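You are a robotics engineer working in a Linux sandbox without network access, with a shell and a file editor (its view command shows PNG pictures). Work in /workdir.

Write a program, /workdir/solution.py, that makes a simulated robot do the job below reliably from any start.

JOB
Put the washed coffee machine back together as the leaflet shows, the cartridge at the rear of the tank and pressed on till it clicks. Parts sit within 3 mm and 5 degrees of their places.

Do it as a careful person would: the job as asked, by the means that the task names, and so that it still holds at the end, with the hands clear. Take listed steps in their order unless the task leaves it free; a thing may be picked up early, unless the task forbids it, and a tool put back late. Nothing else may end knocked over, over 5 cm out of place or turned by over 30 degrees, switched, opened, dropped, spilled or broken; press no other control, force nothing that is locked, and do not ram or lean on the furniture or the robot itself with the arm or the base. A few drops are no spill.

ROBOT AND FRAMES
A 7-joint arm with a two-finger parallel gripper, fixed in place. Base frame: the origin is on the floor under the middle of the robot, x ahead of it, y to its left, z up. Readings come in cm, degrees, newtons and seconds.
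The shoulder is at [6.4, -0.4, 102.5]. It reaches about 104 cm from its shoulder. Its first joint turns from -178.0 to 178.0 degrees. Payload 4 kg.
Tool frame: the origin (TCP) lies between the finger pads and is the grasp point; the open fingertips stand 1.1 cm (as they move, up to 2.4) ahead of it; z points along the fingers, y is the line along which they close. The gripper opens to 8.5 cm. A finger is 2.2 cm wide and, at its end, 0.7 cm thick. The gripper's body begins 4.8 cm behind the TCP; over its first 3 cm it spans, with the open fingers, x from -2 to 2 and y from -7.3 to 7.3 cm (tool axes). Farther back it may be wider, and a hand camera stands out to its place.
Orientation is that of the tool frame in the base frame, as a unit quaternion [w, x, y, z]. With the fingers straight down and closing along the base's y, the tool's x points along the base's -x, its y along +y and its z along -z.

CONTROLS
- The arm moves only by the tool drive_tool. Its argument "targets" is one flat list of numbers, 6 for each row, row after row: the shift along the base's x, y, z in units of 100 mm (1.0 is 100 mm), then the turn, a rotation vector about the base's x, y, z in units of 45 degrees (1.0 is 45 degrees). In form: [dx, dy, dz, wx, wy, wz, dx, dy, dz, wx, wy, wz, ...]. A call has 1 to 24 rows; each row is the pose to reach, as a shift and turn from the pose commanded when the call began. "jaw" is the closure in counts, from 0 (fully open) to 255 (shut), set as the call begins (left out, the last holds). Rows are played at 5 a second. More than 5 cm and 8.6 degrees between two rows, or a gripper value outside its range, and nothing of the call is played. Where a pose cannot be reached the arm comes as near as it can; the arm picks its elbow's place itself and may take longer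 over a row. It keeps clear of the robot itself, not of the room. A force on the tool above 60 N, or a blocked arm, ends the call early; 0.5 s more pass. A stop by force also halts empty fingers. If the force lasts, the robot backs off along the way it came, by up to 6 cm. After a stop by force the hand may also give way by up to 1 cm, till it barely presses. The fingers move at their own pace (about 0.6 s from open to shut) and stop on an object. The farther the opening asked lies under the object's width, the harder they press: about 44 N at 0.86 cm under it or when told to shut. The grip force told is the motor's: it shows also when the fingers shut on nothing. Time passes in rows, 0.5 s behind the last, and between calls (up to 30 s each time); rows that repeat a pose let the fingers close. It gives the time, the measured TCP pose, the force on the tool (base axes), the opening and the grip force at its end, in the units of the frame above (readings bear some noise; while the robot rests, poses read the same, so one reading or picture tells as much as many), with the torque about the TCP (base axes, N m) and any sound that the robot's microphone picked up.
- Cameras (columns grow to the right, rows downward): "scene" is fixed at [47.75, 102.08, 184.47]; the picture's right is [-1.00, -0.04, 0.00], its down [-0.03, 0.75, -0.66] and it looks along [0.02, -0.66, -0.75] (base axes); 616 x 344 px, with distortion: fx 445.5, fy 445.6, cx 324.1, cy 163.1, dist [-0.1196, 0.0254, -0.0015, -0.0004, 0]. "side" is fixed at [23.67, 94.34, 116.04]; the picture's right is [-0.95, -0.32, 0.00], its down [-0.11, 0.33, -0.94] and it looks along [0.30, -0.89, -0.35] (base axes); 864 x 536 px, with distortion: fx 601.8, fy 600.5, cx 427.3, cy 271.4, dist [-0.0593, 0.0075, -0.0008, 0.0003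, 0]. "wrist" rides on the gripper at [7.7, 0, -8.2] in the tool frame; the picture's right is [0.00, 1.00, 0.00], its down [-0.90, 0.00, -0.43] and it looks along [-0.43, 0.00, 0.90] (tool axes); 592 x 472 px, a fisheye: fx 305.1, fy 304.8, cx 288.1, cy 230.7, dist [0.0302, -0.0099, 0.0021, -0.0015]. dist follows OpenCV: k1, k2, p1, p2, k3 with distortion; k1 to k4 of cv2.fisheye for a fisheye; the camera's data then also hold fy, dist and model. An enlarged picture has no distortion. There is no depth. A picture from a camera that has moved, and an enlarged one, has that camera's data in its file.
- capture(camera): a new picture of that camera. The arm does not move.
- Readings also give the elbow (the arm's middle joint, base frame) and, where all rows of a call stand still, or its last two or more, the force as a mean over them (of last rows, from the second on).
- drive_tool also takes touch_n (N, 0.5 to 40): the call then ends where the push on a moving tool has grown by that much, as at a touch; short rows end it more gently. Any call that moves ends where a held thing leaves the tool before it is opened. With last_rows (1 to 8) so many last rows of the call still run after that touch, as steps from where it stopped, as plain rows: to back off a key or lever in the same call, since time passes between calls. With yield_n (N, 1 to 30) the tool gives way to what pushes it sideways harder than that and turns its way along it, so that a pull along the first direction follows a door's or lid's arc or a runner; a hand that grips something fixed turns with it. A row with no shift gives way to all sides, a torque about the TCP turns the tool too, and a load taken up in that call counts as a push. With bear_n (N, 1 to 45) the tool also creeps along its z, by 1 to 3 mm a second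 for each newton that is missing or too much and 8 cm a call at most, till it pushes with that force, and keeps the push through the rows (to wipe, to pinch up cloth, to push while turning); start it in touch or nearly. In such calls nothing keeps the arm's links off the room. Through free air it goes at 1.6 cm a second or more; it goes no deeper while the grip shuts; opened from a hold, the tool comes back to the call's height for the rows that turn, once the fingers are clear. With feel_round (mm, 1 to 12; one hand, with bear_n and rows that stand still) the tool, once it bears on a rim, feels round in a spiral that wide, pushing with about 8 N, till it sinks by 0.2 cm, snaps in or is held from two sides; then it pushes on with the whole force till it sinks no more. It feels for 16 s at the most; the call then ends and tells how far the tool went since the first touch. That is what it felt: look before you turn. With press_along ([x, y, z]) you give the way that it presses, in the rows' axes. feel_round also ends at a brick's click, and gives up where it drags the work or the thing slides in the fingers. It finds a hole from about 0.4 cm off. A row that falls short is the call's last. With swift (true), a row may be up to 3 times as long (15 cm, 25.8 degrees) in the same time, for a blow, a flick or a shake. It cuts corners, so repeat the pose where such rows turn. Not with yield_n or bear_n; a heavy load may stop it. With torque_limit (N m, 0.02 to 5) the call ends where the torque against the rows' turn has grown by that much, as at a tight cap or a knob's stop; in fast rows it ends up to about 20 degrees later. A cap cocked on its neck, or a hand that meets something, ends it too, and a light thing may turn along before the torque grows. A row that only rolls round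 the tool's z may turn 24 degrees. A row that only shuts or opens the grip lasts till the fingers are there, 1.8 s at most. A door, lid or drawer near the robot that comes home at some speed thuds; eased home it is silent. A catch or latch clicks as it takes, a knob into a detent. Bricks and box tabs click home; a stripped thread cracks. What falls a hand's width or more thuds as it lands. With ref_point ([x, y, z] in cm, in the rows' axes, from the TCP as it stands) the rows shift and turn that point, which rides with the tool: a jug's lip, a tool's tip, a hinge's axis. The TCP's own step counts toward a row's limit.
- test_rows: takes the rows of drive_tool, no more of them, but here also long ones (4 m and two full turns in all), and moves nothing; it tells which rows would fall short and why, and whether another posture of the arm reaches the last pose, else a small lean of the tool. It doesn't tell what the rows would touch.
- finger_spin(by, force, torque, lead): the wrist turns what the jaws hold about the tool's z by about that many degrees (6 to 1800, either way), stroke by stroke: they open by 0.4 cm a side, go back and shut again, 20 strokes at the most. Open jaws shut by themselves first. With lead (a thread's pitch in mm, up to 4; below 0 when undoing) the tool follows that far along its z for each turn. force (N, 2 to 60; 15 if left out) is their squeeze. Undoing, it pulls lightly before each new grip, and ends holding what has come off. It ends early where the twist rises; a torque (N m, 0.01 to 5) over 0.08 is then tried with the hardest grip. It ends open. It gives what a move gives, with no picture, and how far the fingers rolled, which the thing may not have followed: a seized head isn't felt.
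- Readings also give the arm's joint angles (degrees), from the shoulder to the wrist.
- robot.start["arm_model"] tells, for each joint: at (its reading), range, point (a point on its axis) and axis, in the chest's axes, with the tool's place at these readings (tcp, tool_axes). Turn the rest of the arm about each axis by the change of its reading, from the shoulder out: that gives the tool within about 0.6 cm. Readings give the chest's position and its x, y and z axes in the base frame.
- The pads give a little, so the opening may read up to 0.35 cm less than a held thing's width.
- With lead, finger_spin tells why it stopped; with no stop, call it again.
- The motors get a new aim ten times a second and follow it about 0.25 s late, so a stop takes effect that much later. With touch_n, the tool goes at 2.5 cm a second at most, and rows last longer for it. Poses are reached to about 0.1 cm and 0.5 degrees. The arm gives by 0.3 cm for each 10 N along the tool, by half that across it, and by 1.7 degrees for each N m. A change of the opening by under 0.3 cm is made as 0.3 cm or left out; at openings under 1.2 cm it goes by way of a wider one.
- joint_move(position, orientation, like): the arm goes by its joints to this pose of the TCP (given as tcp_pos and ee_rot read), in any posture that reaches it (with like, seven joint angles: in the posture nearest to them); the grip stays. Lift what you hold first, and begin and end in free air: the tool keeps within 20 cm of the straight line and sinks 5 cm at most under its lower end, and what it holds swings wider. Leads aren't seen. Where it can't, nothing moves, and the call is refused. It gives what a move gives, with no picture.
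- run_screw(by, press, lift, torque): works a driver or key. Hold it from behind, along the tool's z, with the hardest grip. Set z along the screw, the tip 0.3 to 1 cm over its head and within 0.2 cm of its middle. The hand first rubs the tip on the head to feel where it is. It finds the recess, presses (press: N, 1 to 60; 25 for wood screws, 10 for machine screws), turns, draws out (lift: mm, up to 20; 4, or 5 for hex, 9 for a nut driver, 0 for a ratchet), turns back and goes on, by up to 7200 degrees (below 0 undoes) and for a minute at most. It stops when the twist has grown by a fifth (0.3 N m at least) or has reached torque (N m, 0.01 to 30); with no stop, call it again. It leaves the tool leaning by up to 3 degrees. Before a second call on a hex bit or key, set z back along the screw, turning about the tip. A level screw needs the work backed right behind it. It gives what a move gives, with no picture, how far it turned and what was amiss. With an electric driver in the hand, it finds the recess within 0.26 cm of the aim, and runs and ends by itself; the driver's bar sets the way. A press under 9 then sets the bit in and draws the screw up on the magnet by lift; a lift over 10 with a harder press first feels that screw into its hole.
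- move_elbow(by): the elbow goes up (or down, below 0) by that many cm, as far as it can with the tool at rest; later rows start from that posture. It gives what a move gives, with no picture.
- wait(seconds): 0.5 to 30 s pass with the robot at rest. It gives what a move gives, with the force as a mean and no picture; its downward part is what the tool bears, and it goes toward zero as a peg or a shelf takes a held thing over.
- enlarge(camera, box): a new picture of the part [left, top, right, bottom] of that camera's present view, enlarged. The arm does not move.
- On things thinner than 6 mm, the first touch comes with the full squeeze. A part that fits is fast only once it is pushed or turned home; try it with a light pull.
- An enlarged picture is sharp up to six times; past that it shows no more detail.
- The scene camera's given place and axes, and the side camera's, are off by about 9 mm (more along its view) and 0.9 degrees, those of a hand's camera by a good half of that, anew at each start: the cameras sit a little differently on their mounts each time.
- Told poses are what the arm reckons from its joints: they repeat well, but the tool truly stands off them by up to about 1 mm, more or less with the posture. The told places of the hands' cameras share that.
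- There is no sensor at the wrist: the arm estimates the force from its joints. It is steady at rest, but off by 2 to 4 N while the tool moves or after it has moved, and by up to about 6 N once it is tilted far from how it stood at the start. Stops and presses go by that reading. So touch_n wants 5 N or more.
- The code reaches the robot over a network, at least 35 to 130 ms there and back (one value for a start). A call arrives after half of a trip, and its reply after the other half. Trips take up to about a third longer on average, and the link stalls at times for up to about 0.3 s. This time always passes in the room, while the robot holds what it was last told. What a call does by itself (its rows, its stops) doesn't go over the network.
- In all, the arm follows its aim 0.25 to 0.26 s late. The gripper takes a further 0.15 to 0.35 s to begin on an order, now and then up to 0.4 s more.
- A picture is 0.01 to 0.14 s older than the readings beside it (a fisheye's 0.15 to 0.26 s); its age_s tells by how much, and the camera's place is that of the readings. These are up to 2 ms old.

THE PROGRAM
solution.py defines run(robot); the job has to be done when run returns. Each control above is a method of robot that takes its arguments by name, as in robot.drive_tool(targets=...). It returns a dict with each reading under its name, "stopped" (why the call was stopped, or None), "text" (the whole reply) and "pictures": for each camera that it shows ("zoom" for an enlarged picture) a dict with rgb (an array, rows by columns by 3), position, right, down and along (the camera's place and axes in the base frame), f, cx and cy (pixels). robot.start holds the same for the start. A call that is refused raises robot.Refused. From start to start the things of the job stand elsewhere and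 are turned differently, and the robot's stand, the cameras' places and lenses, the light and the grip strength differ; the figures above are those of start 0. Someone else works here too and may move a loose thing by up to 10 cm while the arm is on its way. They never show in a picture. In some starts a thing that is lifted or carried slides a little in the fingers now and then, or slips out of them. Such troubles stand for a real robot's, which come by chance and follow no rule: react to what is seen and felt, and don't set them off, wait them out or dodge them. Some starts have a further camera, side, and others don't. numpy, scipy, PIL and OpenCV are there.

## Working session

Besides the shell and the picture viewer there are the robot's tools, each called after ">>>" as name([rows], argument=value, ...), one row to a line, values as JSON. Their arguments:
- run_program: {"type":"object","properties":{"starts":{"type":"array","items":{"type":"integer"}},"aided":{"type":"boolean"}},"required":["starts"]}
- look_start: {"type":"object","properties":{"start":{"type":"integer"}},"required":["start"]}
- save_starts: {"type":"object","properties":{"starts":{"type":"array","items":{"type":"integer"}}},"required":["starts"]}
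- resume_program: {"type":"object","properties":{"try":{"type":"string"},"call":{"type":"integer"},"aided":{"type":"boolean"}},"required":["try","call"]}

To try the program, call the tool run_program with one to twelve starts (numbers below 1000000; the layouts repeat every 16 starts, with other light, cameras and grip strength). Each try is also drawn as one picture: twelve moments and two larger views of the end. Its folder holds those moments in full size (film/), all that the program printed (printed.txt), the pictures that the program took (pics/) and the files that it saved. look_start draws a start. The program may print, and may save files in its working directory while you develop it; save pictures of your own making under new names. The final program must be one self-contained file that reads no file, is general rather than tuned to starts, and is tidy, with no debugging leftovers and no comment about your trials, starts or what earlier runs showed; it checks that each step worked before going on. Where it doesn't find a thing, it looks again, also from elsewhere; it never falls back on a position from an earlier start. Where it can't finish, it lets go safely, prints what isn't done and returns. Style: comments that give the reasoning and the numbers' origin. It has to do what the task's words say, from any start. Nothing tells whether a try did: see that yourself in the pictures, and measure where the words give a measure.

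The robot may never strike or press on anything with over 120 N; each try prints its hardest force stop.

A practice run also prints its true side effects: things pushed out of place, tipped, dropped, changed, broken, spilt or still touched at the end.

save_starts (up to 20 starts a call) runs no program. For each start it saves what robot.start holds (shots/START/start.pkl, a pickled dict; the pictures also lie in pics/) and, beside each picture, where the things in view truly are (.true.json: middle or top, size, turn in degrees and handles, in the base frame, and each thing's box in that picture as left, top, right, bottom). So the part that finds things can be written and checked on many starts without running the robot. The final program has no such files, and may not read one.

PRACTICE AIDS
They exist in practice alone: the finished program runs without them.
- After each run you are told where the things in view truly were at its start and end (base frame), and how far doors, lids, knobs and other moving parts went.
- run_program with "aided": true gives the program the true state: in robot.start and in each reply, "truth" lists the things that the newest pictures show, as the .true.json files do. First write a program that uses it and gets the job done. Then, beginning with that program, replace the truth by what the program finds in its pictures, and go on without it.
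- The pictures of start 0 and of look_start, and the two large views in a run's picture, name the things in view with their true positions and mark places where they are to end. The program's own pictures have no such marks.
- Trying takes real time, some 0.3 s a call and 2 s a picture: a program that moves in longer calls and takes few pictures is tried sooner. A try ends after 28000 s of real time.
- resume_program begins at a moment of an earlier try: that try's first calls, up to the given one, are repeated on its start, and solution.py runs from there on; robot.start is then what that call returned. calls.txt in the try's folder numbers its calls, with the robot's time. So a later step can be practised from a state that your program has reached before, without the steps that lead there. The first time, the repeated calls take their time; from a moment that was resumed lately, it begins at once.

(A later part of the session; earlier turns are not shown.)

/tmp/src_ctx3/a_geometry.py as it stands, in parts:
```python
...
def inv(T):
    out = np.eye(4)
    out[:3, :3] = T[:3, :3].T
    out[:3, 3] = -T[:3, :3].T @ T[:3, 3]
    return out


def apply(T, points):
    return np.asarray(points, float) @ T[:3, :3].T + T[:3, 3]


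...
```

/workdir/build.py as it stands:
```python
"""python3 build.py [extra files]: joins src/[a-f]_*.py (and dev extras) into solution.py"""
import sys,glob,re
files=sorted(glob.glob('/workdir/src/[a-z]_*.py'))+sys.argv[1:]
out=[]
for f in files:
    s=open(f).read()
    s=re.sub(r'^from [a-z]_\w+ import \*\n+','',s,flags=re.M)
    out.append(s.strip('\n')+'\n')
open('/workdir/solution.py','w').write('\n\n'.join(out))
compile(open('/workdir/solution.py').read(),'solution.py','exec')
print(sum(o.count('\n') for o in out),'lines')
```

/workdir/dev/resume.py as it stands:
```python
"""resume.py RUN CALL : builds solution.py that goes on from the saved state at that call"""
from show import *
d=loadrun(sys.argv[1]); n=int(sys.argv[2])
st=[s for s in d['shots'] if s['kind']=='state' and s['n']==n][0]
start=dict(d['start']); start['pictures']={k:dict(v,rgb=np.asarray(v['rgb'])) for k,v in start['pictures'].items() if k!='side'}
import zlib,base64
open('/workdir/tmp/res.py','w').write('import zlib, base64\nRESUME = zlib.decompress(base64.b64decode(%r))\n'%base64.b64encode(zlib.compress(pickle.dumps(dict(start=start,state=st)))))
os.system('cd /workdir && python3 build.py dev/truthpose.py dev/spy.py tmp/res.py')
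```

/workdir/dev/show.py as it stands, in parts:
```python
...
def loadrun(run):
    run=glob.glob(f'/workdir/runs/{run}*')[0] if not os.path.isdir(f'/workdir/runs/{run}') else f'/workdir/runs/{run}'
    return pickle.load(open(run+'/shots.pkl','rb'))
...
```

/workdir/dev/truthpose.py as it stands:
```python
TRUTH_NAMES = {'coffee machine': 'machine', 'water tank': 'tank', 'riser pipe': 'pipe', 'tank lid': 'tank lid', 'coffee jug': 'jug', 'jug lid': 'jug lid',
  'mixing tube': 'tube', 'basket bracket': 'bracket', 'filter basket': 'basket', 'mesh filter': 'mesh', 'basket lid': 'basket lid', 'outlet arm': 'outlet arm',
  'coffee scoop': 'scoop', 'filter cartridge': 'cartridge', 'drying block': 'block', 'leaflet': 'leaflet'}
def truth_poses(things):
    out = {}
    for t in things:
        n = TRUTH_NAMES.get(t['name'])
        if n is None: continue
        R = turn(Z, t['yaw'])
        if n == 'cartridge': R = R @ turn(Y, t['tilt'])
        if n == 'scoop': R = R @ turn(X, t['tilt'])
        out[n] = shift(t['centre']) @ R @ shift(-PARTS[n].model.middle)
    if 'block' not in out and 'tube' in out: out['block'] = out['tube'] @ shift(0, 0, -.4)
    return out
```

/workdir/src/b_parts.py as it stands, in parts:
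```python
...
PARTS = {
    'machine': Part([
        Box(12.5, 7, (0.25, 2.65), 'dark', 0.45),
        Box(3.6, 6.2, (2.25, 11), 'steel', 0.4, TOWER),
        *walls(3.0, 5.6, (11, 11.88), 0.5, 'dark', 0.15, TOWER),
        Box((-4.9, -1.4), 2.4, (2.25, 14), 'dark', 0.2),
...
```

```bash
cd /workdir; W=170 ./lg 012_start2 36 460 'fit |\] +\. |> |view|< refit |< settle|< find T|refit_held|TEXT' | head -120
```

```text
[ 37 81.6] < tell_ends None tank: d[ 0.12 -0.06 -0.04] yaw -0.2 tilt 0.0/0 (0.3s)
[ 37 81.6] < next_step t[20 c0.1] machine[20 c0.1] grips [0. 0.68 7.32]a0w5.8/c0.0 (0.0s)
[ 48 100.4] < take tank: d[ 0.11 -0.1 0.04] yaw 0.1 tilt 0.2/0; machine: d[-0.04 -0.13 0.09] yaw -0.4 tilt 0.0/0 (1.7s)
[ 48 100.4] < next_step machine[20 c0.1] grips [-0.05 0.62 7.25]a-0w5.8/c0.0 (0.0s)
[ 53 109.5] < line_up None tank: d[ 0.19 -0.1 -0.01] yaw 0.4 tilt 0.2/0; machine: d[-0.02 -0.19 0.09] yaw -0.2 tilt 0.0/0 (0.2s)
[ 55 113.9] < lower 0.044700451602139424 (0.0s)
[ 58 118.1] < inspect 0.892789313783971 tank: d[ 0.12 -0.14 -0.04] yaw -0.1 tilt 0.0/0 (0.1s)
[ 58 118.1] < put tank: d[ 0.12 -0.14 -0.04] yaw -0.1 tilt 0.0/0; machine: d[-0.02 -0.19 0.09] yaw -0.2 tilt 0.0/0 (0.5s)
[ 58 118.1] < next_step t[21 c1.1] t[70 c1.5] t[0 c0.0] machine[0 c1.1] grips [0.47 0. 7.93]a90w1.3/c0.7 [0. 0. 6.1]a90w1.3/c0.0 (7.9s)
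[ 70 148.4] < take cartridge: d[ 0.26 0.23 -0.31] yaw 0.0 tilt 87.8/90; machine: d[-0.02 -0.19 0.09] yaw -0.2 tilt 0.0/0 (8.8s)
[ 70 148.4] < next_step t[68 c1.4] t[0 c0.0] machine[0 c1.1] grips [ 0.4 -0.13 8.16]a90w1.3/c0.0 [0. 0. 6.1]a90w1.3/c0.0 (2.9s)
[ 72 155.9] <! travel Trouble('the cartridge has slipped out of the fingers')
[ 72 155.9] <! put Trouble('the cartridge has slipped out of the fingers')
[ 76 160.7] < find_in_holder False (0.0s)
[ 76 160.7] < next_step t[21 c0.5] t[22 c0.8] t[50 c2.2] t[40 c0.5] t[0 c0.0] machine[0 c1.1] grips [-0.22 0. 3.52]a90w2.6/c1.3 [-0.13 0. 3.27]a90w2.6/c0.7 [0. 0. 6.1]a90
[ 87 192.9] < take cartridge: d[ 0.12 -0.06 0.17] yaw 0.0 tilt 88.6/90; machine: d[-0.02 -0.19 0.09] yaw -0.2 tilt 0.0/0 (13.3s)
[ 87 192.9] < next_step t[21 c1.1] t[50 c2.2] t[40 c0.5] t[0 c0.0] machine[0 c1.1] grips [-0.36 -0.15 3.38]a90w2.6/c0.0 [-0.13 0. 3.27]a90w2.6/c0.7 [0. 0. 6.1]a90w1.3/c0.
[ 92 222.8] < line_up None cartridge: d[-0.01 -0.16 0.05] yaw 0.0 tilt 90.4/91; tank: d[ 0.12 -0.14 -0.04] yaw -0.1 tilt 0.0/0 (0.1s)
[ 94 226.6] < lower 0.06657535680277249 (0.0s)
[ 96 231.0] < put cartridge: d[-0.06 -0.19 -1.15] yaw 0.0 tilt 90.0/91; machine: d[-0.02 -0.19 0.09] yaw -0.2 tilt 0.0/0 (12.7s)
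[ 96 231.0] < next_step t[50 c1.3] t[40 c0.5] t[0 c0.0] machine[0 c1.1] grips [0.17 0. 2.07]a90w2.6/c1.3 [0. 0. 6.1]a90w1.3/c0.0 (9.0s)
[ 109 261.9] < take cartridge: d[ 0.01 -0.07 -0.04] yaw 0.0 tilt 90.1/90; machine: d[-0.02 -0.19 0.09] yaw -0.2 tilt 0.0/0 (9.3s)
[ 109 261.9] < next_step t[40 c0.5] t[0 c0.0] machine[0 c1.1] grips [ 0.14 -0.05 2.04]a90w2.6/c0.0 [0. 0. 6.1]a90w1.3/c0.0 (2.8s)
[ 114 288.8] < line_up None cartridge: d[ 0.12 -0. 0.04] yaw 0.0 tilt 0.5/1; tank: d[ 0.12 -0.14 -0.04] yaw -0.1 tilt 0.0/0 (0.1s)
[ 116 292.3] < lower 0.0660833320072669 (0.0s)
[ 118 296.9] < put cartridge: d[ 0.07 0.14 -1.09] yaw 0.0 tilt 0.0/1; machine: d[-0.02 -0.19 0.09] yaw -0.2 tilt 0.0/0 (3.4s)
[ 118 296.9] < next_step t[0 c0.0] machine[0 c1.1] grips [0. 0. 6.1]a90w1.3/c0.0 (0.3s)
[ 131 320.4] < take cartridge: d[ 0.07 -0.25 -0.38] yaw 0.0 tilt 2.5/0; machine: d[-0.02 -0.19 0.09] yaw -0.2 tilt 0.0/0 (1.1s)
[ 131 320.4] < next_step machine[3 c1.2] grips [-0.49 -0.08 6.41]a90w1.3/c0.0 (0.1s)
[ 136 327.1] < line_up None cartridge: d[-0.22 -0.15 -0.5 ] yaw 0.0 tilt 1.2/2; tank: d[ 0.07 -0.16 -0.04] yaw -0.1 tilt 0.0/0 (0.4s)
[ 138 328.7] < line_up None cartridge: d[-0.21 -0.12 -0.44] yaw 0.0 tilt 0.2/3; tank: d[ 0.07 -0.14 -0.04] yaw -0.2 tilt 0.0/0 (0.2s)
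[ 141 340.8] < lower 0.2820705691438974 (0.0s)
[ 146 350.8] < press None (0.0s)
[ 149 355.0] < inspect 0.7189057215373806 cartridge: d[-0.23 -0.02 -0.24] yaw 0.0 tilt 0.0/5 (0.1s)
[ 149 355.0] < put cartridge: d[-0.23 -0.02 -0.24] yaw 0.0 tilt 0.0/5; machine: d[-0.03 -0.14 0.09] yaw -0.3 tilt 0.0/0 (1.1s)
[ 149 355.0] < next_step block[0 c0.0] machine[0 c0.1] grips [0. 0. 9.]a90w1.2/c0.0 (0.4s)
[ 162 375.7] < take pipe: d[ 0.06 -0.12 -0.02] yaw 0.0 tilt 0.4/1; machine: d[-0. 0.27 0.09] yaw 0.8 tilt 0.0/0 (1.3s)
[ 162 375.7] < next_step machine[0 c0.0] grips [-0.02 -0.1 9.08]a90w1.2/c0.0 (0.1s)
[ 167 383.2] < line_up None pipe: d[ 0.09 -0.08 -0.1 ] yaw 0.0 tilt 0.3/0; tank: d[ 0.19 -0.14 -0.04] yaw -0.4 tilt 0.0/0 (0.2s)
[ 169 384.7] < line_up None pipe: d[ 0.18 -0.12 -0.03] yaw 0.0 tilt 0.2/0; tank: d[ 0.18 -0.1 -0.04] yaw -0.4 tilt 0.0/0 (0.2s)
[ 172 396.8] < lower 0.010680807542428283 (0.0s)
[ 175 401.0] < inspect 0.8077601376075202 pipe: d[ 0.19 -0.09 -0.04] yaw 0.0 tilt 0.2/0 (0.1s)
[ 175 401.0] < put pipe: d[ 0.19 -0.09 -0.04] yaw 0.0 tilt 0.2/0; machine: d[-0.05 -0.18 0.09] yaw -0.4 tilt 0.0/0 (0.9s)
[ 175 401.0] < next_step t[0 c0.0] machine[0 c0.2] grips [0. 3.4 1.2]a180w1.2/c0.3 (0.0s)
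[ 187 425.6] < take tank lid: d[ 0.16 -0.02 0.01] yaw -0.2 tilt 0.4/0; machine: d[-0.05 -0.18 0.09] yaw -0.4 tilt 0.0/0 (0.9s)
[ 187 425.6] < next_step machine[0 c0.2] grips [0.09 3.38 1.18]a-180w1.2/c0.0 (0.0s)
[ 192 432.6] < line_up None tank lid: d[ 0.15 -0.04 -0.06] yaw -0.5 tilt 0.6/1; tank: d[ 0.19 -0.02 -0.04] yaw -0.4 tilt 0.0/0 (0.2s)
[ 194 438.5] < lower -0.01999406693117578 (0.0s)
[ 197 442.3] < inspect 0.8590089258008272 tank lid: d[ 0.11 -0.13 0.03] yaw -0.0 tilt 0.0/0 (0.1s)
[ 197 442.3] < put tank lid: d[ 0.11 -0.13 0.03] yaw -0.0 tilt 0.0/0; machine: d[-0.04 -0.1 0.09] yaw -0.4 tilt 0.0/0 (0.6s)
[ 197 442.3] < next_step t[0 c0.0] machine[0 c0.0] grips [0. 0. 6.85]a-90w7.5/c0.3 (0.1s)
[ 210 466.3] < take jug: d[ 0.14 -0.01 -0.06] yaw 0.5 tilt 0.1/0; machine: d[-0.11 -0.18 0.09] yaw -0.3 tilt 0.0/0 (2.2s)
[ 210 466.3] < next_step machine[0 c0.0] grips [-0.01 -0.06 7.08]a-90w7.3/c0.0 (0.0s)
[ 215 481.5] < line_up None jug: d[ 0.05 0.03 -0.05] yaw -0.5 tilt 0.1/0; machine: d[-0.07 -0.13 0.09] yaw -0.4 tilt 0.0/0 (0.2s)
[ 217 486.0] < lower 0.018882645070348758 (0.0s)
[ 220 490.2] < inspect 0.761567468704006 jug: d[ 0.05 0.01 -0.01] yaw 0.5 tilt 0.0/0 (0.2s)
[ 220 490.2] < put jug: d[ 0.05 0.01 -0.01] yaw 0.5 tilt 0.0/0; machine: d[-0.07 -0.13 0.09] yaw -0.4 tilt 0.0/0 (1.3s)
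[ 220 490.2] < next_step t[10 c0.0] machine[10 c0.2] grips [-0.09 0. 1.41]a90w3.2/c0.7 (0.5s)
[ 232 510.6] < take jug lid: d[ 0.11 -0.15 -0.03] yaw 0.0 tilt 0.3/0; machine: d[-0.07 -0.13 0.09] yaw -0.4 tilt 0.0/0 (1.4s)
[ 232 510.6] < next_step machine[9 c0.2] grips [-0.1 0.01 1.45]a90w3.1/c0.0 (0.1s)
[ 237 522.5] < line_up None jug lid: d[ 0.09 -0.07 -0.08] yaw 0.0 tilt 0.8/1; machine: d[-0.05 -0.12 0.09] yaw -0.3 tilt 0.0/0 (0.2s)
[ 239 526.8] < lower -0.003277802265344576 (0.0s)
[ 242 530.4] < inspect 0.8764479504946292 jug lid: d[ 0.18 -0.12 -0.04] yaw 0.0 tilt 0.0/0 (0.1s)
[ 242 530.4] < put jug lid: d[ 0.18 -0.12 -0.04] yaw 0.0 tilt 0.0/0; machine: d[-0.05 -0.12 0.09] yaw -0.3 tilt 0.0/0 (0.9s)
[ 242 530.4] < next_step block[0 c0.0] machine[0f1.0 c1.0] grips [0. 0. 7.5]a90w2.2/c0.3 (1.7s)
[ 255 554.0] < take tube: d[ 0.15 -0.11 -0.04] yaw 0.0 tilt 1.2/1; machine: d[0.06 0.21 0.09] yaw 0.7 tilt 0.0/0 (2.6s)
[ 255 554.0] < next_step machine[1f1.0 c0.9] grips [-0.08 -0.1 7.56]a90w2.1/c0.0 (0.2s)
[ 260 565.6] < line_up None tube: d[-0.04 -0.19 -0.34] yaw 0.0 tilt 0.6/1; jug lid: d[ 0.18 -0.08 -0.04] yaw 0.0 tilt 0.0/0 (0.2s)
[ 262 567.1] < line_up None tube: d[ 0.01 -0.12 -0.29] yaw 0.0 tilt 0.2/1; jug lid: d[ 0.2 -0.07 -0.04] yaw 0.0 tilt 0.0/0 (0.3s)
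[ 265 576.6] < lower 1.0089459801412772 (0.0s)
[ 268 580.5] < inspect 0.8463944323127894 tube: d[ 0.08 -0.1 -0.04] yaw 0.0 tilt 0.0/0 (0.1s)
[ 268 580.5] < put tube: d[ 0.08 -0.1 -0.04] yaw 0.0 tilt 0.0/0; machine: d[-0.06 -0.09 0.09] yaw -0.2 tilt 0.0/0 (1.3s)
[ 268 580.5] < next_step t[10 c0.1] machine[10 c1.1] grips [-0.14 0. 1.31]a-90w3.8/c0.3 (0.1s)
[ 281 607.1] < take bracket: d[ 0.15 -0.11 -0.09] yaw -0.1 tilt 0.4/0; machine: d[ 0. -0.04 0.09] yaw -0.4 tilt 0.0/0 (2.3s)
[ 281 607.1] < next_step machine[10 c1.1] grips [-0.17 -0.02 1.35]a-90w3.9/c0.0 (0.0s)
[ 286 614.8] < line_up None bracket: d[ 0.13 -0.12 -0.07] yaw 0.4 tilt 0.2/0; machine: d[-0.07 -0.03 0.09] yaw 0.0 tilt 0.0/0 (0.3s)
[ 289 622.5] < lower 0.01440931429223724 (0.0s)
[ 292 626.3] < inspect 0.7850786957328174 bracket: d[ 0.07 -0.06 0.05] yaw -0.4 tilt 0.0/1 (0.1s)
[ 292 626.3] < put bracket: d[ 0.07 -0.06 0.05] yaw -0.4 tilt 0.0/1; machine: d[-0.07 -0.03 0.09] yaw 0.0 tilt 0.0/0 (0.8s)
[ 292 626.3] < next_step t[10 c0.0] machine[10 c0.0] grips [3.86 0. 3.53]a0w0.5/c0.0 (0.4s)
[ 304 647.4] < take basket: d[ 0.16 -0.18 -0.04] yaw 0.0 tilt 3.0/3; machine: d[-0.07 -0.03 0.09] yaw 0.0 tilt 0.0/0 (1.0s)
[ 304 647.4] < next_step machine[13 c0.0] grips [ 3.77 -0.12 3.59]a0w0.7/c0.0 (0.0s)
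[ 309 656.5] < line_up None basket: d[ 0.1 -0.07 -0.12] yaw 0.0 tilt 0.4/0; bracket: d[ 0.13 -0.11 0.05] yaw -0.2 tilt 0.0/1 (0.3s)
[ 312 668.1] < lower -0.39892543170205386 (0.0s)
[ 315 671.7] < inspect 0.8877488669844349 basket: d[ 0.16 -0.17 0.16] yaw 0.0 tilt 0.0/1 (0.1s)
[ 315 671.7] < put basket: d[ 0.16 -0.17 0.16] yaw 0.0 tilt 0.0/1; machine: d[-0.04 -0.09 0.09] yaw -0.1 tilt 0.0/0 (1.0s)
[ 315 671.7] < next_step t[0 c0.0] machine[0 c0.1] grips [0. 0. 2.3]a90w1.4/c0.0 (0.6s)
[ 328 698.8] < take mesh: d[ 0.13 -0.15 -0.03] yaw 0.0 tilt 0.2/0; machine: d[-0.18 -0.16 0.09] yaw -0.3 tilt 0.0/0 (1.8s)
[ 328 698.8] < next_step machine[0 c0.1] grips [-0.04 0.09 2.31]a90w1.4/c0.0 (0.1s)
[ 333 712.2] < line_up None mesh: d[ 0.11 -0.11 0.03] yaw 0.0 tilt 0.5/0; basket: d[ 0.11 -0.19 0.16] yaw 0.0 tilt 0.0/1 (0.3s)
[ 335 713.8] < line_up None mesh: d[ 0.11 -0.06 -0.04] yaw 0.0 tilt 0.2/0; basket: d[ 0.12 -0.14 0.16] yaw 0.0 tilt 0.0/1 (0.3s)
[ 338 722.8] < lower -0.09757967887311736 (0.0s)
[ 341 726.6] < inspect 0.9186815859734483 mesh: d[ 0.15 -0.04 0.12] yaw 0.0 tilt 0.0/1 (0.1s)
[ 341 726.6] < put mesh: d[ 0.15 -0.04 0.12] yaw 0.0 tilt 0.0/1; machine: d[-0.05 -0.08 0.09] yaw -0.4 tilt 0.0/0 (1.4s)
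[ 341 726.6] < next_step t[0 c0.0] machine[0 c0.0] grips [0. 0. 1.1]a90w2.4/c0.0 (0.3s)
[ 353 752.2] < take basket lid: d[ 0.09 -0.06 -0.07] yaw 0.0 tilt 0.2/0; machine: d[-0.05 -0.08 0.09] yaw -0.4 tilt 0.0/0 (1.0s)
[ 353 752.2] < next_step machine[0 c0.0] grips [-0.01 0.07 1.1 ]a90w2.4/c0.0 (0.1s)
[ 358 766.8] < line_up None basket lid: d[ 0.13 -0.08 -0.03] yaw 0.0 tilt 0.4/0; machine: d[-0.06 -0.08 0.09] yaw -0.4 tilt 0.0/0 (0.3s)
[ 360 771.2] < lower -0.06046032847635274 (0.0s)
[ 363 775.0] < inspect 0.8655482964618118 basket lid: d[ 0.17 -0.06 0.11] yaw 0.0 tilt 0.0/1 (0.1s)
[ 363 775.0] < put basket lid: d[ 0.17 -0.06 0.11] yaw 0.0 tilt 0.0/1; machine: d[-0.06 -0.08 0.09] yaw -0.4 tilt 0.0/0 (1.0s)
[ 363 775.0] < next_step t[30 c2.4] block[60f1.0 c1.9] block[0 c0.0] machine[0f2.0 c2.6] grips [ 0. -0.09 3.86]a0w0.8/c1.8 [0. 0. 8.25]a-90w1.8/c0.7 (2.8s)
[ 375 803.6] < take scoop: d[ 0.08 -0.04 -0.02] yaw 0.8 tilt 89.0/89; machine: d[-0.06 -0.08 0.09] yaw -0.4 tilt 0.0/0 (4.4s)
[ 375 803.6] < next_step block[59f1.0 c1.9] block[0 c0.0] machine[0f2.0 c2.6] grips [-0.01 -0.1 3.83]a-0w0.8/c0.0 [0. 0. 8.25]a-90w1.8/c0.7 (1.3s)
[ 380 819.0] < line_up None scoop: d[ 0.09 -0.03 -0.02] yaw 0.7 tilt 0.7/0; machine: d[-0.06 -0.08 0.09] yaw -0.4 tilt 0.0/0 (0.1s)
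[ 382 823.9] < lower 1.0427420604943052 (0.0s)
[ 384 828.3] < put scoop: d[-0.03 -0.09 -3.79] yaw 0.4 tilt 0.0/0; machine: d[-0.06 -0.08 0.09] yaw -0.4 tilt 0.0/0 (1.5s)
[ 384 828.3] < next_step block[0 c0.0] machine[0f2.0 c2.6] grips [0. 0. 8.25]a-90w1.8/c0.7 (0.3s)
[ 390 836.4] <! take Trouble('the scoop is not where it was')
[ 394 841.4] < find_in_holder False (0.0s)
[ 397 844.1] < find_in_holder False (0.0s)
[ 397 844.1] < find False (0.7s)
[ 403 850.6] < find_in_holder True scoop: d[ 0.28 -0.09 -0.01] yaw -2.6 tilt 5.4/8 (0.1s)
[ 403 850.6] < next_step block[5 c0.0] machine[0f2.0 c2.6] grips [0. 0. 8.25]a-90w1.8/c0.7 (0.3s)
[ 414 867.8] < take scoop: d[ 0.02 -0.14 -0.27] yaw -0.9 tilt 7.5/8; machine: d[-0.06 -0.08 0.09] yaw -0.4 tilt 0.0/0 (0.7s)
[ 414 867.8] < next_step machine[1f2.0 c2.7] grips [0.23 0.12 8.49]a-89w1.8/c0.0 (0.0s)
[ 419 884.9] < line_up None scoop: d[ 0.04 -0.06 -0.1 ] yaw -1.0 tilt 1.0/1; machine: d[-0.1 -0.09 0.09] yaw -0.6 tilt 0.0/0 (0.3s)
[ 421 886.4] < line_up None scoop: d[ 0.08 -0.04 -0.1 ] yaw -0.6 tilt 0.3/1; machine: d[-0.1 -0.08 0.09] yaw -0.5 tilt 0.0/0 (0.3s)
[ 423 890.8] < lower 2.057653709605617 (0.0s)
[ 426 894.6] < inspect 0.8452193345208994 scoop: d[ 0.01 -0.17 -0.04] yaw 1.3 tilt 0.0/2 (0.1s)
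```

View /workdir/runs/012_start2/film.png

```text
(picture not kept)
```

```bash
cd /workdir && W=900 ./lg 012_start2 139 146 'fit |> |view|refit' | sed 's/time_s.*mean force/.../' | cut -c1-700; echo; grep -n "> press" runs/012_start5/log.txt; grep -B12 -A14 "> press" runs/012_start5/log.txt | grep -v "fit \|view" | sed 's/  */ /g' | cut -c1-330
```

```text
[ 139 330.2] . drive 3 [ 56.91 10.25 105.48] F [ 0.8 -0.7 -2.2] w 1.27 q [12 33 2 60 0 91 4] 
[ 140 335.6] . drive 24 {'touch_n': 7.0} [56.91 10.18 99.73] F [-1. -0.4 0.3] w 1.27 q [12 34 1 69 -1 81 4] 
[ 141 340.8] . drive 23 {'touch_n': 7.0} [56.9 10.28 94.87] F [-1.9 -0.3 6.1] w 1.27 q [12 36 1 74 0 74 4] 
[ 141 340.8] < lower 0.2820705691438974 (0.0s)
[ 142 343.0] . drive 8 {'bear_n': 15, 'press_along': [0, 0, -1]} [57.01 10.23 94.6 ] F [-2.02 -0.13 12.64] w 1.27 q [12 36 1 75 -1 73 4] 
[ 142 343.0] TEXT "...', 'wrist_torque', 'gripper_width', 'grip_force', 'joint angles', 'elbow', "joints allow a turn about the tool's z of", 'chest position', 'chest axes', 'truth', 'pictures']
[ 143 345.2] . drive 8 {'bear_n': 25, 'press_along': [0, 0, -1]} [56.96 10.25 94.24] F [-3.55 -1.47 22.21] w 1.27 q [12 36 1 75 0 72 4] [('heard', 'snap')]
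[ 143 345.2] TEXT "...', 'wrist_torque', 'gripper_width', 'grip_force', 'joint angles', 'elbow', "joints allow a turn about the tool's z of", 'chest position', 'chest axes', 'heard', 'truth', 'pictures']
[ 144 347.4] . drive 8 {'bear_n': 35, 'press_along': [0, 0, -1]} [57.07 10.25 94.23] F [-6.2 -1.64 33.18] w 1.27 q [12 36 1 76 -1 72 4] 
[ 144 347.4] TEXT "...', 'wrist_torque', 'gripper_width', 'grip_force', 'joint angles', 'elbow', "joints allow a turn about the tool's z of", 'chest position', 'chest axes', 'truth', 'pictures']
[ 145 349.6] . drive 8 {'bear_n': 45, 'press_along': [0, 0, -1]} [57.22 10.26 93.66] F [-5.58 -2.68 41. ] w 1.27 q [12 36 1 76 -1 70 4] 
[ 145 349.6] TEXT "...', 'wrist_torque', 'gripper_width', 'grip_force', 'joint angles', 'elbow', "joints allow a turn about the tool's z of", 'chest position', 'chest axes', 'truth', 'pictures']
[ 146 350.8] . drive 3 [57.21 10.26 93.66] F [-1.6 -1.4 31.5] w 1.27 q [12 36 1 76 -1 70 4] 
[ 146 350.8] < press None (0.0s)

395:[ 105  233.7]  > press
[ 102 222.1] > settle tank
[ 102 222.1] < settle None tank: d[0.03 0.14 0.04] yaw -0.0 tilt 0.0/0 (0.0s)
[ 102 222.1] < line_up None cartridge: d[0.19 0.13 0.01] yaw 0.0 tilt 0.5/1; tank: d[0.03 0.14 0.04] yaw -0.0 tilt 0.0/0 (0.2s)
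[ 103 223.5] . drive 3 [ 57.87 10. 104.73] F [-0.9 -0.6 1.5] w 1.28 q [ 10 32 0 63 0 86 -11] 
[ 103 223.5] > lower cartridge
[ 104 228.9] . drive 24 {'touch_n': 7.0} [57.77 10.05 98.98] F [-1.8 0.9 1.5] w 1.28 q [ 10 33 0 72 0 76 -11] 
[ 105 233.7] . drive 23 {'touch_n': 7.0} [57.77 9.99 94.62] F [-1.4 -0.7 3.6] w 1.28 q [ 10 35 0 77 0 69 -11] stopped in row 21: the force on the tool changed by as much as was asked; the commanded pose now lies on the row's line, as far along as the tool got 
[ 105 233.7] < lower 0.7551206698374529 (0.0s)
[ 105 233.7] > press
[ 106 235.8] . drive 8 {'bear_n': 15, 'press_along': [0, 0, -1]} [57.81 9.98 94.5 ] F [-3.17 -1. 12.68] w 1.28 q [ 10 35 0 77 0 69 -11] 
[ 106 235.8] TEXT "time_s: 235.8\ntcp_pos: [57.81, 9.98, 94.5]\nee_rot: [0.0, 1.0, -0.002, -0.007]\ncontact_force: [-3.4, -0.9, 13.8]\nmean force: [-3.17, -1.0, 12.68]\nwrist_torque: [-0.05, 0.1, 0.22]\ngripper_width: 1.28\ngrip_force: 41.7\njoint angles: [10.4, 34.8, -0.5, 76.9, 0.1, 69.1, -10.9]\nelbow: [29.69, 3.82, 136.99]\n
[ 107 238.0] . drive 8 {'bear_n': 25, 'press_along': [0, 0, -1]} [57.93 9.99 93.87] F [-4.22 -1.65 20.91] w 1.28 q [ 10 35 0 78 0 67 -11] [('heard', 'snap')]
[ 107 238.0] TEXT "time_s: 238.0\ntcp_pos: [57.93, 9.99, 93.87]\nee_rot: [0.0, 1.0, -0.002, -0.002]\ncontact_force: [-4.1, -2.2, 19.0]\nmean force: [-4.22, -1.65, 20.91]\nwrist_torque: [0.16, -0.35, 0.18]\ngripper_width: 1.28\ngrip_force: 41.5\njoint angles: [10.5, 34.9, -0.4, 78.0, 0.2, 67.3, -11.1]\nelbow: [29.7, 3.89, 137.0]\
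[ 108 240.2] . drive 8 {'bear_n': 35, 'press_along': [0, 0, -1]} [57.94 9.99 93.86] F [-7.74 -2.66 32.59] w 1.28 q [ 10 35 0 78 0 67 -11] 
[ 108 240.2] TEXT "time_s: 240.2\ntcp_pos: [57.94, 9.99, 93.86]\nee_rot: [-0.001, 1.0, -0.001, 0.001]\ncontact_force: [-8.9, -2.3, 33.7]\nmean force: [-7.74, -2.66, 32.59]\nwrist_torque: [0.12, -0.2, 0.19]\ngripper_width: 1.28\ngrip_force: 42.0\njoint angles: [10.5, 34.8, -0.4, 78.2, 0.2, 67.0, -11.0]\nelbow: [29.7, 3.79, 136.99
[ 109 242.3] . drive 8 {'bear_n': 45, 'press_along': [0, 0, -1]} [58.05 10.01 93.32] F [-10.01 -3.89 40.87] w 1.28 q [ 10 35 0 79 0 66 -11] 
[ 109 242.3] TEXT "time_s: 242.3\ntcp_pos: [58.05, 10.01, 93.32]\nee_rot: [-0.001, 1.0, -0.001, 0.003]\ncontact_force: [-10.7, -3.4, 43.7]\nmean force: [-10.01, -3.89, 40.87]\nwrist_torque: [0.25, -0.2, 0.1]\ngripper_width: 1.28\ngrip_force: 42.3\njoint angles: [10.5, 35.0, -0.4, 78.9, 0.2, 65.7, -11.0]\nelbow: [29.81, 3.91, 136
[ 110 243.5] . drive 3 [58.05 10.01 93.32] F [-7.4 -2.7 31. ] w 1.28 q [ 10 35 0 79 0 66 -11] 
[ 110 243.5] < press None (0.0s)
[ 110 243.5] > let_go
[ 111 246.0] . drive 5 {'jaw': 195} [58.22 10.03 93.56] F [-3.28 -1.36 4.55] w 2.03 q [ 10 35 0 79 0 66 -11] 
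[ 112 247.8] . drive 6 [57.77 10.01 94.44] F [-2. -0.2 -0.9] w 2.03 q [ 10 35 0 77 0 69 -11] 
[ 112 247.8] > inspect cartridge
```

```bash
cd /workdir && ./lg 012_start2 126 138 '> |view' | cut -c1-130; cd dev; python3 show.py 012_start2 127 131 136 138 149 390
```

```text
[ 126 314.2] . drive 12 {'touch_n': 7.0} [39.78 47.44 85.04] F [-0.1 -1.8 -0.2] w 2.33 q [53 47 -2 72 2 61 22] 
[ 127 314.2] fit cartridge sup 0.68 n 279 moved [ 0. 0.05 -0. ] [-0. 0. 1.38]
[ 127 314.2] < refit 0.045241701811237184 cartridge: d[0.19 0.09 0.01] yaw 0.0 tilt 0.0/0 (0.0s)
[ 128 317.0] . drive 10 {'touch_n': 7.0} [39.86 47.55 82.54] F [ 0.1 -0.6 0.6] w 2.33 q [53 49 -2 73 2 58 22] 
[ 129 319.0] . drive 5 {'jaw': 252} [39.86 47.55 82.53] F [ 0.09 -0.56 0.6 ] w 1.27 q [53 49 -2 73 2 58 22] 
[ 130 320.4] . drive 4 [39.87 47.56 83.75] F [-0.1 -0.1 -2. ] w 1.27 q [53 48 -2 72 2 60 22] 
[ 131 320.4] fit cartridge sup 0.61 n 216 moved [ 0.07 -0.02 0. ] [-0.54 -0.18 0.03]
[ 131 320.4] fit cartridge sup 0.64 n 208 moved [ 0.02 -0.27 -0.24] [ 1.7 -0.59 0.04]
[ 131 320.4] fit cartridge sup 0.62 n 209 moved [0.16 0.31 0.09] [ 7.6 -1.62 0.25]
[ 131 320.4] fit cartridge sup 0.67 n 204 moved [-0.05 -0.66 -0.33] [-5.4 0.98 -0.06]
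[ 131 320.4] < refit_held 0.6658935794401803 cartridge: d[ 0.07 -0.25 -0.38] yaw 0.0 tilt 2.5/0 (0.1s)
[ 131 320.4] < take cartridge: d[ 0.07 -0.25 -0.38] yaw 0.0 tilt 2.5/0; machine: d[-0.02 -0.19 0.09] yaw -0.2 tilt 0.0/0 (1.1s)
[ 131 320.4] < next_step machine[3 c1.2] grips [-0.49 -0.08 6.41]a90w1.3/c0.0 (0.1s)
[ 132 322.8] . drive 7 [ 39.79 47.55 106.52] F [ 0.8 -1.9 -1.3] w 1.27 q [53 40 -4 45 2 95 23] 
[ 133 325.5] . joint 0 [ 57.03 10.12 106.45] F [ 0.9 -0.8 -0.5] w 1.27 q [12 31 1 61 -1 90 5] 
[ 134 325.5] fit machine sup 0.86 n 546 moved [-0.13 -0.02 -0. ] [0. 0. 0.04]
[ 134 325.5] < refit 0.14266630535607452 machine: d[-0.15 -0.2 0.09] yaw -0.2 tilt 0.0/0 (0.1s)
[ 135 327.1] . drive 3 {'touch_n': 12.0} [ 56.91 10.28 105.04] F [ 0.6 -0.7 -0.4] w 1.27 q [12 31 1 63 -1 88 4] 
[ 136 327.1] fit cartridge sup 0.64 n 197 moved [ 0.17 -0. -0.03] [ 0.53 -2.64 0.06]
[ 136 327.1] fit cartridge sup 0.69 n 208 moved [ 0.21 -0. -0.3 ] [ 0.15 -0.53 0.23]
[ 136 327.1] fit cartridge sup 0.68 n 210 moved [ 0.6 0.1 -0.35] [ 2.13 -7.69 0.26]
[ 136 327.1] fit cartridge sup 0.69 n 205 moved [-0.2 -0.1 -0.28] [-1.81 6.66 0.17]
[ 136 327.1] fit cartridge sup 0.57 n 151 moved [ 0.12 0. -0.16] [ 0.61 -0.61 0.15]
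[ 136 327.1] fit cartridge sup 0.54 n 219 moved [-0.24 -0.09 -0.07] [-0.34 2.39 0.45]
[ 136 327.1] fit cartridge sup 0.69 n 206 moved [ 0.12 -0.02 0.17] [ 0.26 -1.09 0.19]
[ 136 327.1] < refit_held 0.691908220176246 cartridge: d[-0.22 -0.15 -0.5 ] yaw 0.0 tilt 1.2/2 (0.2s)
[ 136 327.1] fit machine sup 0.86 n 596 moved [ 0.12 0.04 -0. ] [ 0. -0. -0.05]
[ 136 327.1] < refit 0.138355060630565 machine: d[-0.03 -0.17 0.09] yaw -0.2 tilt 0.0/0 (0.1s)
[ 136 327.1] fit tank sup 0.77 n 148 moved [-0.03 0.03 0. ] [-0. -0. 0.1]
[ 136 327.1] < settle None tank: d[ 0.07 -0.16 -0.04] yaw -0.1 tilt 0.0/0 (0.0s)
[ 136 327.1] < line_up None cartridge: d[-0.22 -0.15 -0.5 ] yaw 0.0 tilt 1.2/2; tank: d[ 0.07 -0.16 -0.04] yaw -0.1 tilt 0.0/0 (0.
[ 137 328.7] . drive 3 [ 56.9 10.23 105.49] F [ 0.8 -0.9 -2.3] w 1.27 q [12 32 2 61 -1 91 4] 
[ 138 328.7] fit cartridge sup 0.69 n 206 moved [0.01 0.02 0. ] [ 0.17 -0.11 -0.02]
[ 138 328.7] fit cartridge sup 0.69 n 213 moved [0.07 0.03 0.08] [ 0.12 0.42 -0.08]
[ 138 328.7] < refit_held 0.6859016979201803 cartridge: d[-0.21 -0.12 -0.44] yaw 0.0 tilt 0.2/3 (0.1s)
[ 138 328.7] fit machine sup 0.88 n 631 moved [-0. 0.03 0. ] [ 0. -0. -0.03]
[ 138 328.7] < refit 0.03768067411246158 machine: d[-0.03 -0.14 0.09] yaw -0.3 tilt 0.0/0 (0.1s)
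[ 138 328.7] fit tank sup 0.80 n 188 moved [-0.03 0.02 0. ] [-0. -0. 0.09]
[ 138 328.7] < settle None tank: d[ 0.07 -0.14 -0.04] yaw -0.2 tilt 0.0/0 (0.0s)
[ 138 328.7] < line_up None cartridge: d[-0.21 -0.12 -0.44] yaw 0.0 tilt 0.2/3; tank: d[ 0.07 -0.14 -0.04] yaw -0.2 tilt 0.0/0 (0.
```

View /workdir/tmp/a.png

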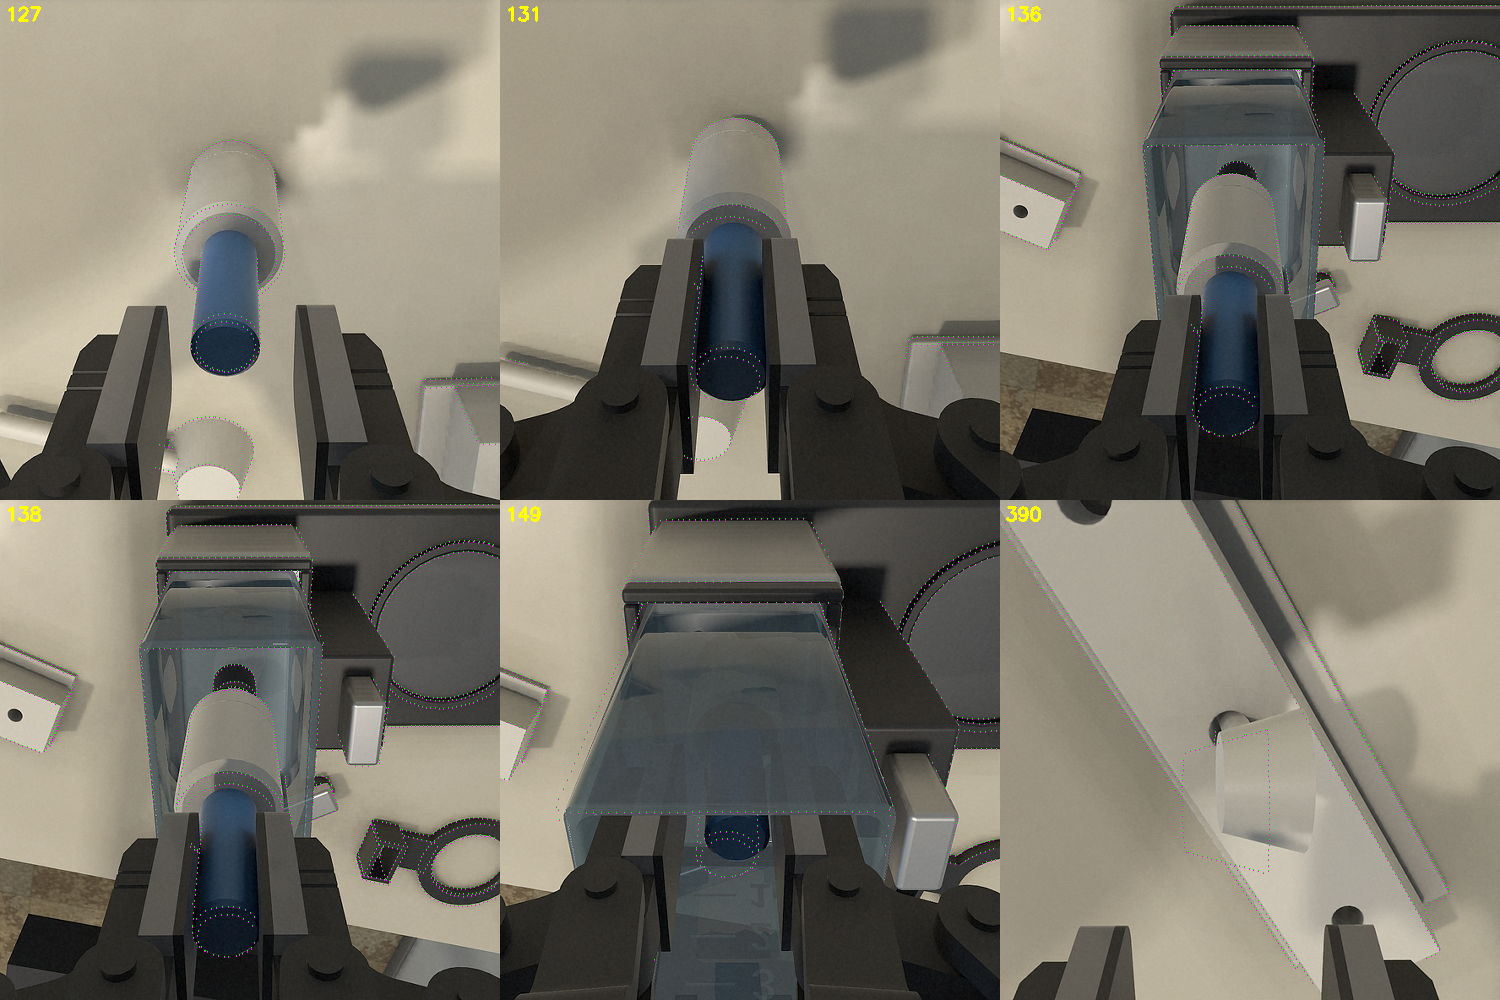

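```bash
cd /workdir && grep -m1 -B14 "<! refit" runs/012_start5/log.txt | grep -v "> \|fit jug lid"| sed 's/  */ /g' | cut -c1-150; cd dev; cat > inhand.py <<'EOF'
from show import *
for run in sys.argv[1:]:
    d=loadrun(run); prev=None; out=''
    for s in d['shots']:
        if s['kind']!='view': continue
        h=s['held']
        if not h: prev=None; continue
        t=[t for k,t in s['things'].items() if TRUTH_NAMES.get(k)==h and k in s['fresh']]
        if not t: continue
        c=apply(inv(s['tool']),t[0]['centre'])
        if prev is None:
            prev=apply(inv(s['grip']),PARTS[h].model.middle); out+=f"\n{run[-3:]} {h:10s} {s['n']:3d} c{prev.round(1)} g{(-s['tool'][2,:3]).round(1)}:"; first=c; out+=f' err{(c-prev).round(1)}'
        elif np.linalg.norm(c-first)>.17: out+=f" {s['n']}:{(c-first).round(1)}"
    print(out)
EOF
python3 inhand.py 012_start2 012_start5
```

```text
[ 199 413.3] . joint 0 [ 54.6 -3.32 101.48] F [-0.7 -2.7 0.8] w 3.2 q [-5 26 -1 79 1 75 93] 
[ 200 413.3] view 200
[ 200 413.3] fit machine sup 0.55 n 928 moved [ 0.03 0.33 -0. ] [-0. 0. -0.1]
[ 200 413.3] < refit 0.3564774767176165 machine: d[-0.07 0.47 0.17] yaw -0.1 tilt 0.0/0 (0.2s)
[ 201 419.0] . drive 5 {'touch_n': 12.0} [54.58 -3.36 89.72] F [-1.6 -0.6 1.9] w 3.2 q [-5 32 -2 91 2 57 92] 
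[ 202 419.0] view 202
[ 202 419.0] < refit_held 0.8193514859404761 jug lid: d[0.12 0.15 0.03] yaw 0.0 tilt 0.1/0 (0.1s)
[ 202 419.0] fit machine sup 0.45 n 514 moved [ 0.06 0.6 -0. ] [-0. 0. 0.09]
[ 202 419.0] <! refit Trouble('the machine is not where it was')

rt2 tank        48 c[-1.4  0.   3.9] g[-0.3  0.   0.9]: err[-0.1  0.  -0. ]
rt2 cartridge   70 c[3.6 0.  3.2] g[-0.3  0.1  0.9]: err[-0.1  0.  -0.1]
rt2 cartridge   87 c[0.9 0.  2.5] g[-0.3 -0.1  0.9]: err[ 0.1 -0.  -0. ]
rt2 cartridge  109 c[1.6 0.  0.7] g[ 0.8 -0.1  0.6]: err[-0.   0.  -0.1]
rt2 cartridge  131 c[-0.1  0.   4.2] g[-0. -0.  1.]: err[-0.1 -0.  -0.1] 134:[0.  0.1 0.4] 136:[0.1 0.1 0.3] 138:[0.1 0.1 0.4]
rt2 pipe       162 c[0.  0.  5.6] g[-0.  0.  1.]: err[0.1 0.  0. ]
rt2 tank lid   187 c[3.3 0.  2.5] g[-0.  0.  1.]: err[-0.1  0.1 -0.1]
rt2 jug        210 c[ 1.8 -0.   4.7] g[ 0. -0.  1.]: err[ 0.   0.1 -0.1]
rt2 jug lid    232 c[-0.1  0.   2.7] g[-0.2  0.   1. ]: err[-0.2  0.1 -0.1]
rt2 tube       255 c[-0.   0.   5.7] g[ 0. -0.  1.]: err[ 0.  -0.1 -0. ] 258:[ 0.   0.1 -0.3] 260:[ 0.1  0.1 -0.4] 262:[-0.   0.2 -0.3]
rt2 bracket    281 c[5.6 0.  1.3] g[0.2 0.  1. ]: err[-0.1  0.1 -0.1]
rt2 basket     304 c[-0.1 -3.7  3.7] g[-0.   0.2  1. ]: err[-0.   0.2  0. ]
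rt2 mesh       328 c[-0.   0.   2.4] g[0. 0. 1.]: err[-0.1  0.1 -0. ]
rt2 basket lid 353 c[-0.   0.   1.7] g[-0.  0.  1.]: err[ 0.   0.  -0.1]
rt2 scoop      375 c[-0.6  0.   2. ] g[-0.5 -0.   0.9]: err[0.1 0.  0. ]
rt2 scoop      414 c[-0.1  0.   6. ] g[0.1 0.1 1. ]: err[-0.2 -0.  -0. ] 417:[ 0.2  0.  -0. ] 421:[ 0.1  0.1 -0.1]
rt2 outlet arm 443 c[0.1 0.  2.4] g[0.2 0.  1. ]: err[-0.1  0.   0. ]

rt5 tank        48 c[1.4 0.  5.1] g[ 0.3 -0.   0.9]: err[ 0.1 -0.   0. ]
rt5 cartridge   74 c[-2.3  0.   4.5] g[ 0.6 -0.1  0.8]: err[-0.1 -0.1  0.1]
rt5 cartridge   97 c[0.1 0.  4.1] g[ 0. -0.  1.]: err[-0.2 -0.   0.1]
rt5 pipe       126 c[-0.   0.   5.6] g[-0. -0.  1.]: err[-0.3 -0.   0. ]
rt5 tank lid   151 c[3.3 0.  3. ] g[-0.2 -0.   1. ]: err[-0.1 -0.   0.1]
rt5 jug        175 c[ 1.8 -0.   4.6] g[ 0. -0.  1.]: err[0.2 0.  0. ]
rt5 jug lid    197 c[0.  0.  2.7] g[ 0. -0.  1.]: err[0.1 0.1 0.1]
```

```bash
cd /workdir && W=170 ./lg 012_start5 170 200 '\] +\. |> |view|refit_held' | grep -v "fit jug" | head -30; cd dev; python3 show.py 012_start5 178 180 200 202 -c 2 -s 600 -b
```

```text
[ 171 350.5] < refit 0.040572835644812726 jug: d[0.04 0.21 0.02] yaw -0.3 tilt 0.0/0 (0.1s)
[ 175 356.6] < take jug: d[0.07 0.21 0.06] yaw -0.3 tilt 0.4/0; machine: d[-0.11 0.2 0.17] yaw -0.1 tilt 0.0/0 (2.4s)
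[ 175 356.6] < next_step machine[0 c0.0] grips [-0.03 -0.05 6.95]a-90w7.3/c0.0 (0.0s)
[ 178 362.1] fit machine sup 0.85 n 186 moved [ 0.02 -0.01 -0. ] [0. 0. 0.13]
[ 178 362.1] < refit 0.06135519061623192 machine: d[-0.09 0.19 0.17] yaw -0.0 tilt 0.0/0 (0.1s)
[ 180 371.8] fit machine sup 0.83 n 268 moved [-0.01 -0.04 -0. ] [ 0. -0. -0.03]
[ 180 371.8] < refit 0.05071723211140918 machine: d[-0.1 0.15 0.17] yaw -0.0 tilt 0.0/0 (0.1s)
[ 180 371.8] < line_up None jug: d[0.09 0.26 0.08] yaw -0.1 tilt 0.1/0; machine: d[-0.1 0.15 0.17] yaw -0.0 tilt 0.0/0 (0.2s)
[ 182 376.2] < lower 0.0062017113711760885 (0.0s)
[ 185 380.3] < settle None jug: d[ 0.12 -0.15 0.07] yaw 0.9 tilt 0.0/0 (0.0s)
[ 185 380.3] < inspect 0.750566914321723 jug: d[ 0.12 -0.15 0.07] yaw 0.9 tilt 0.0/0 (0.1s)
[ 185 380.3] < put jug: d[ 0.12 -0.15 0.07] yaw 0.9 tilt 0.0/0; machine: d[-0.1 0.15 0.17] yaw -0.0 tilt 0.0/0 (1.3s)
[ 185 380.3] < next_step t[0 c0.0] machine[0 c0.3] grips [0. 0. 1.4]a90w3.2/c0.7 (0.6s)
[ 189 387.6] < refit 0.03671464390980275 jug lid: d[0.09 0.13 0.04] yaw 0.0 tilt 0.0/0 (0.1s)
[ 191 391.4] < refit 0.009116803169881942 jug lid: d[0.1 0.12 0.04] yaw 0.0 tilt 0.0/0 (0.1s)
[ 193 394.5] < refit 0.029177901150211488 jug lid: d[0.12 0.1 0.04] yaw 0.0 tilt 0.0/0 (0.1s)
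[ 197 400.8] < take jug lid: d[0.14 0.08 0.07] yaw 0.0 tilt 0.1/0; machine: d[-0.1 0.15 0.17] yaw -0.0 tilt 0.0/0 (1.6s)
[ 197 400.8] < next_step machine[0 c0.3] grips [0. 0. 1.44]a90w3.2/c0.0 (0.1s)
[ 200 413.3] fit machine sup 0.55 n 928 moved [ 0.03 0.33 -0. ] [-0. 0. -0.1]
[ 200 413.3] < refit 0.3564774767176165 machine: d[-0.07 0.47 0.17] yaw -0.1 tilt 0.0/0 (0.2s)
```

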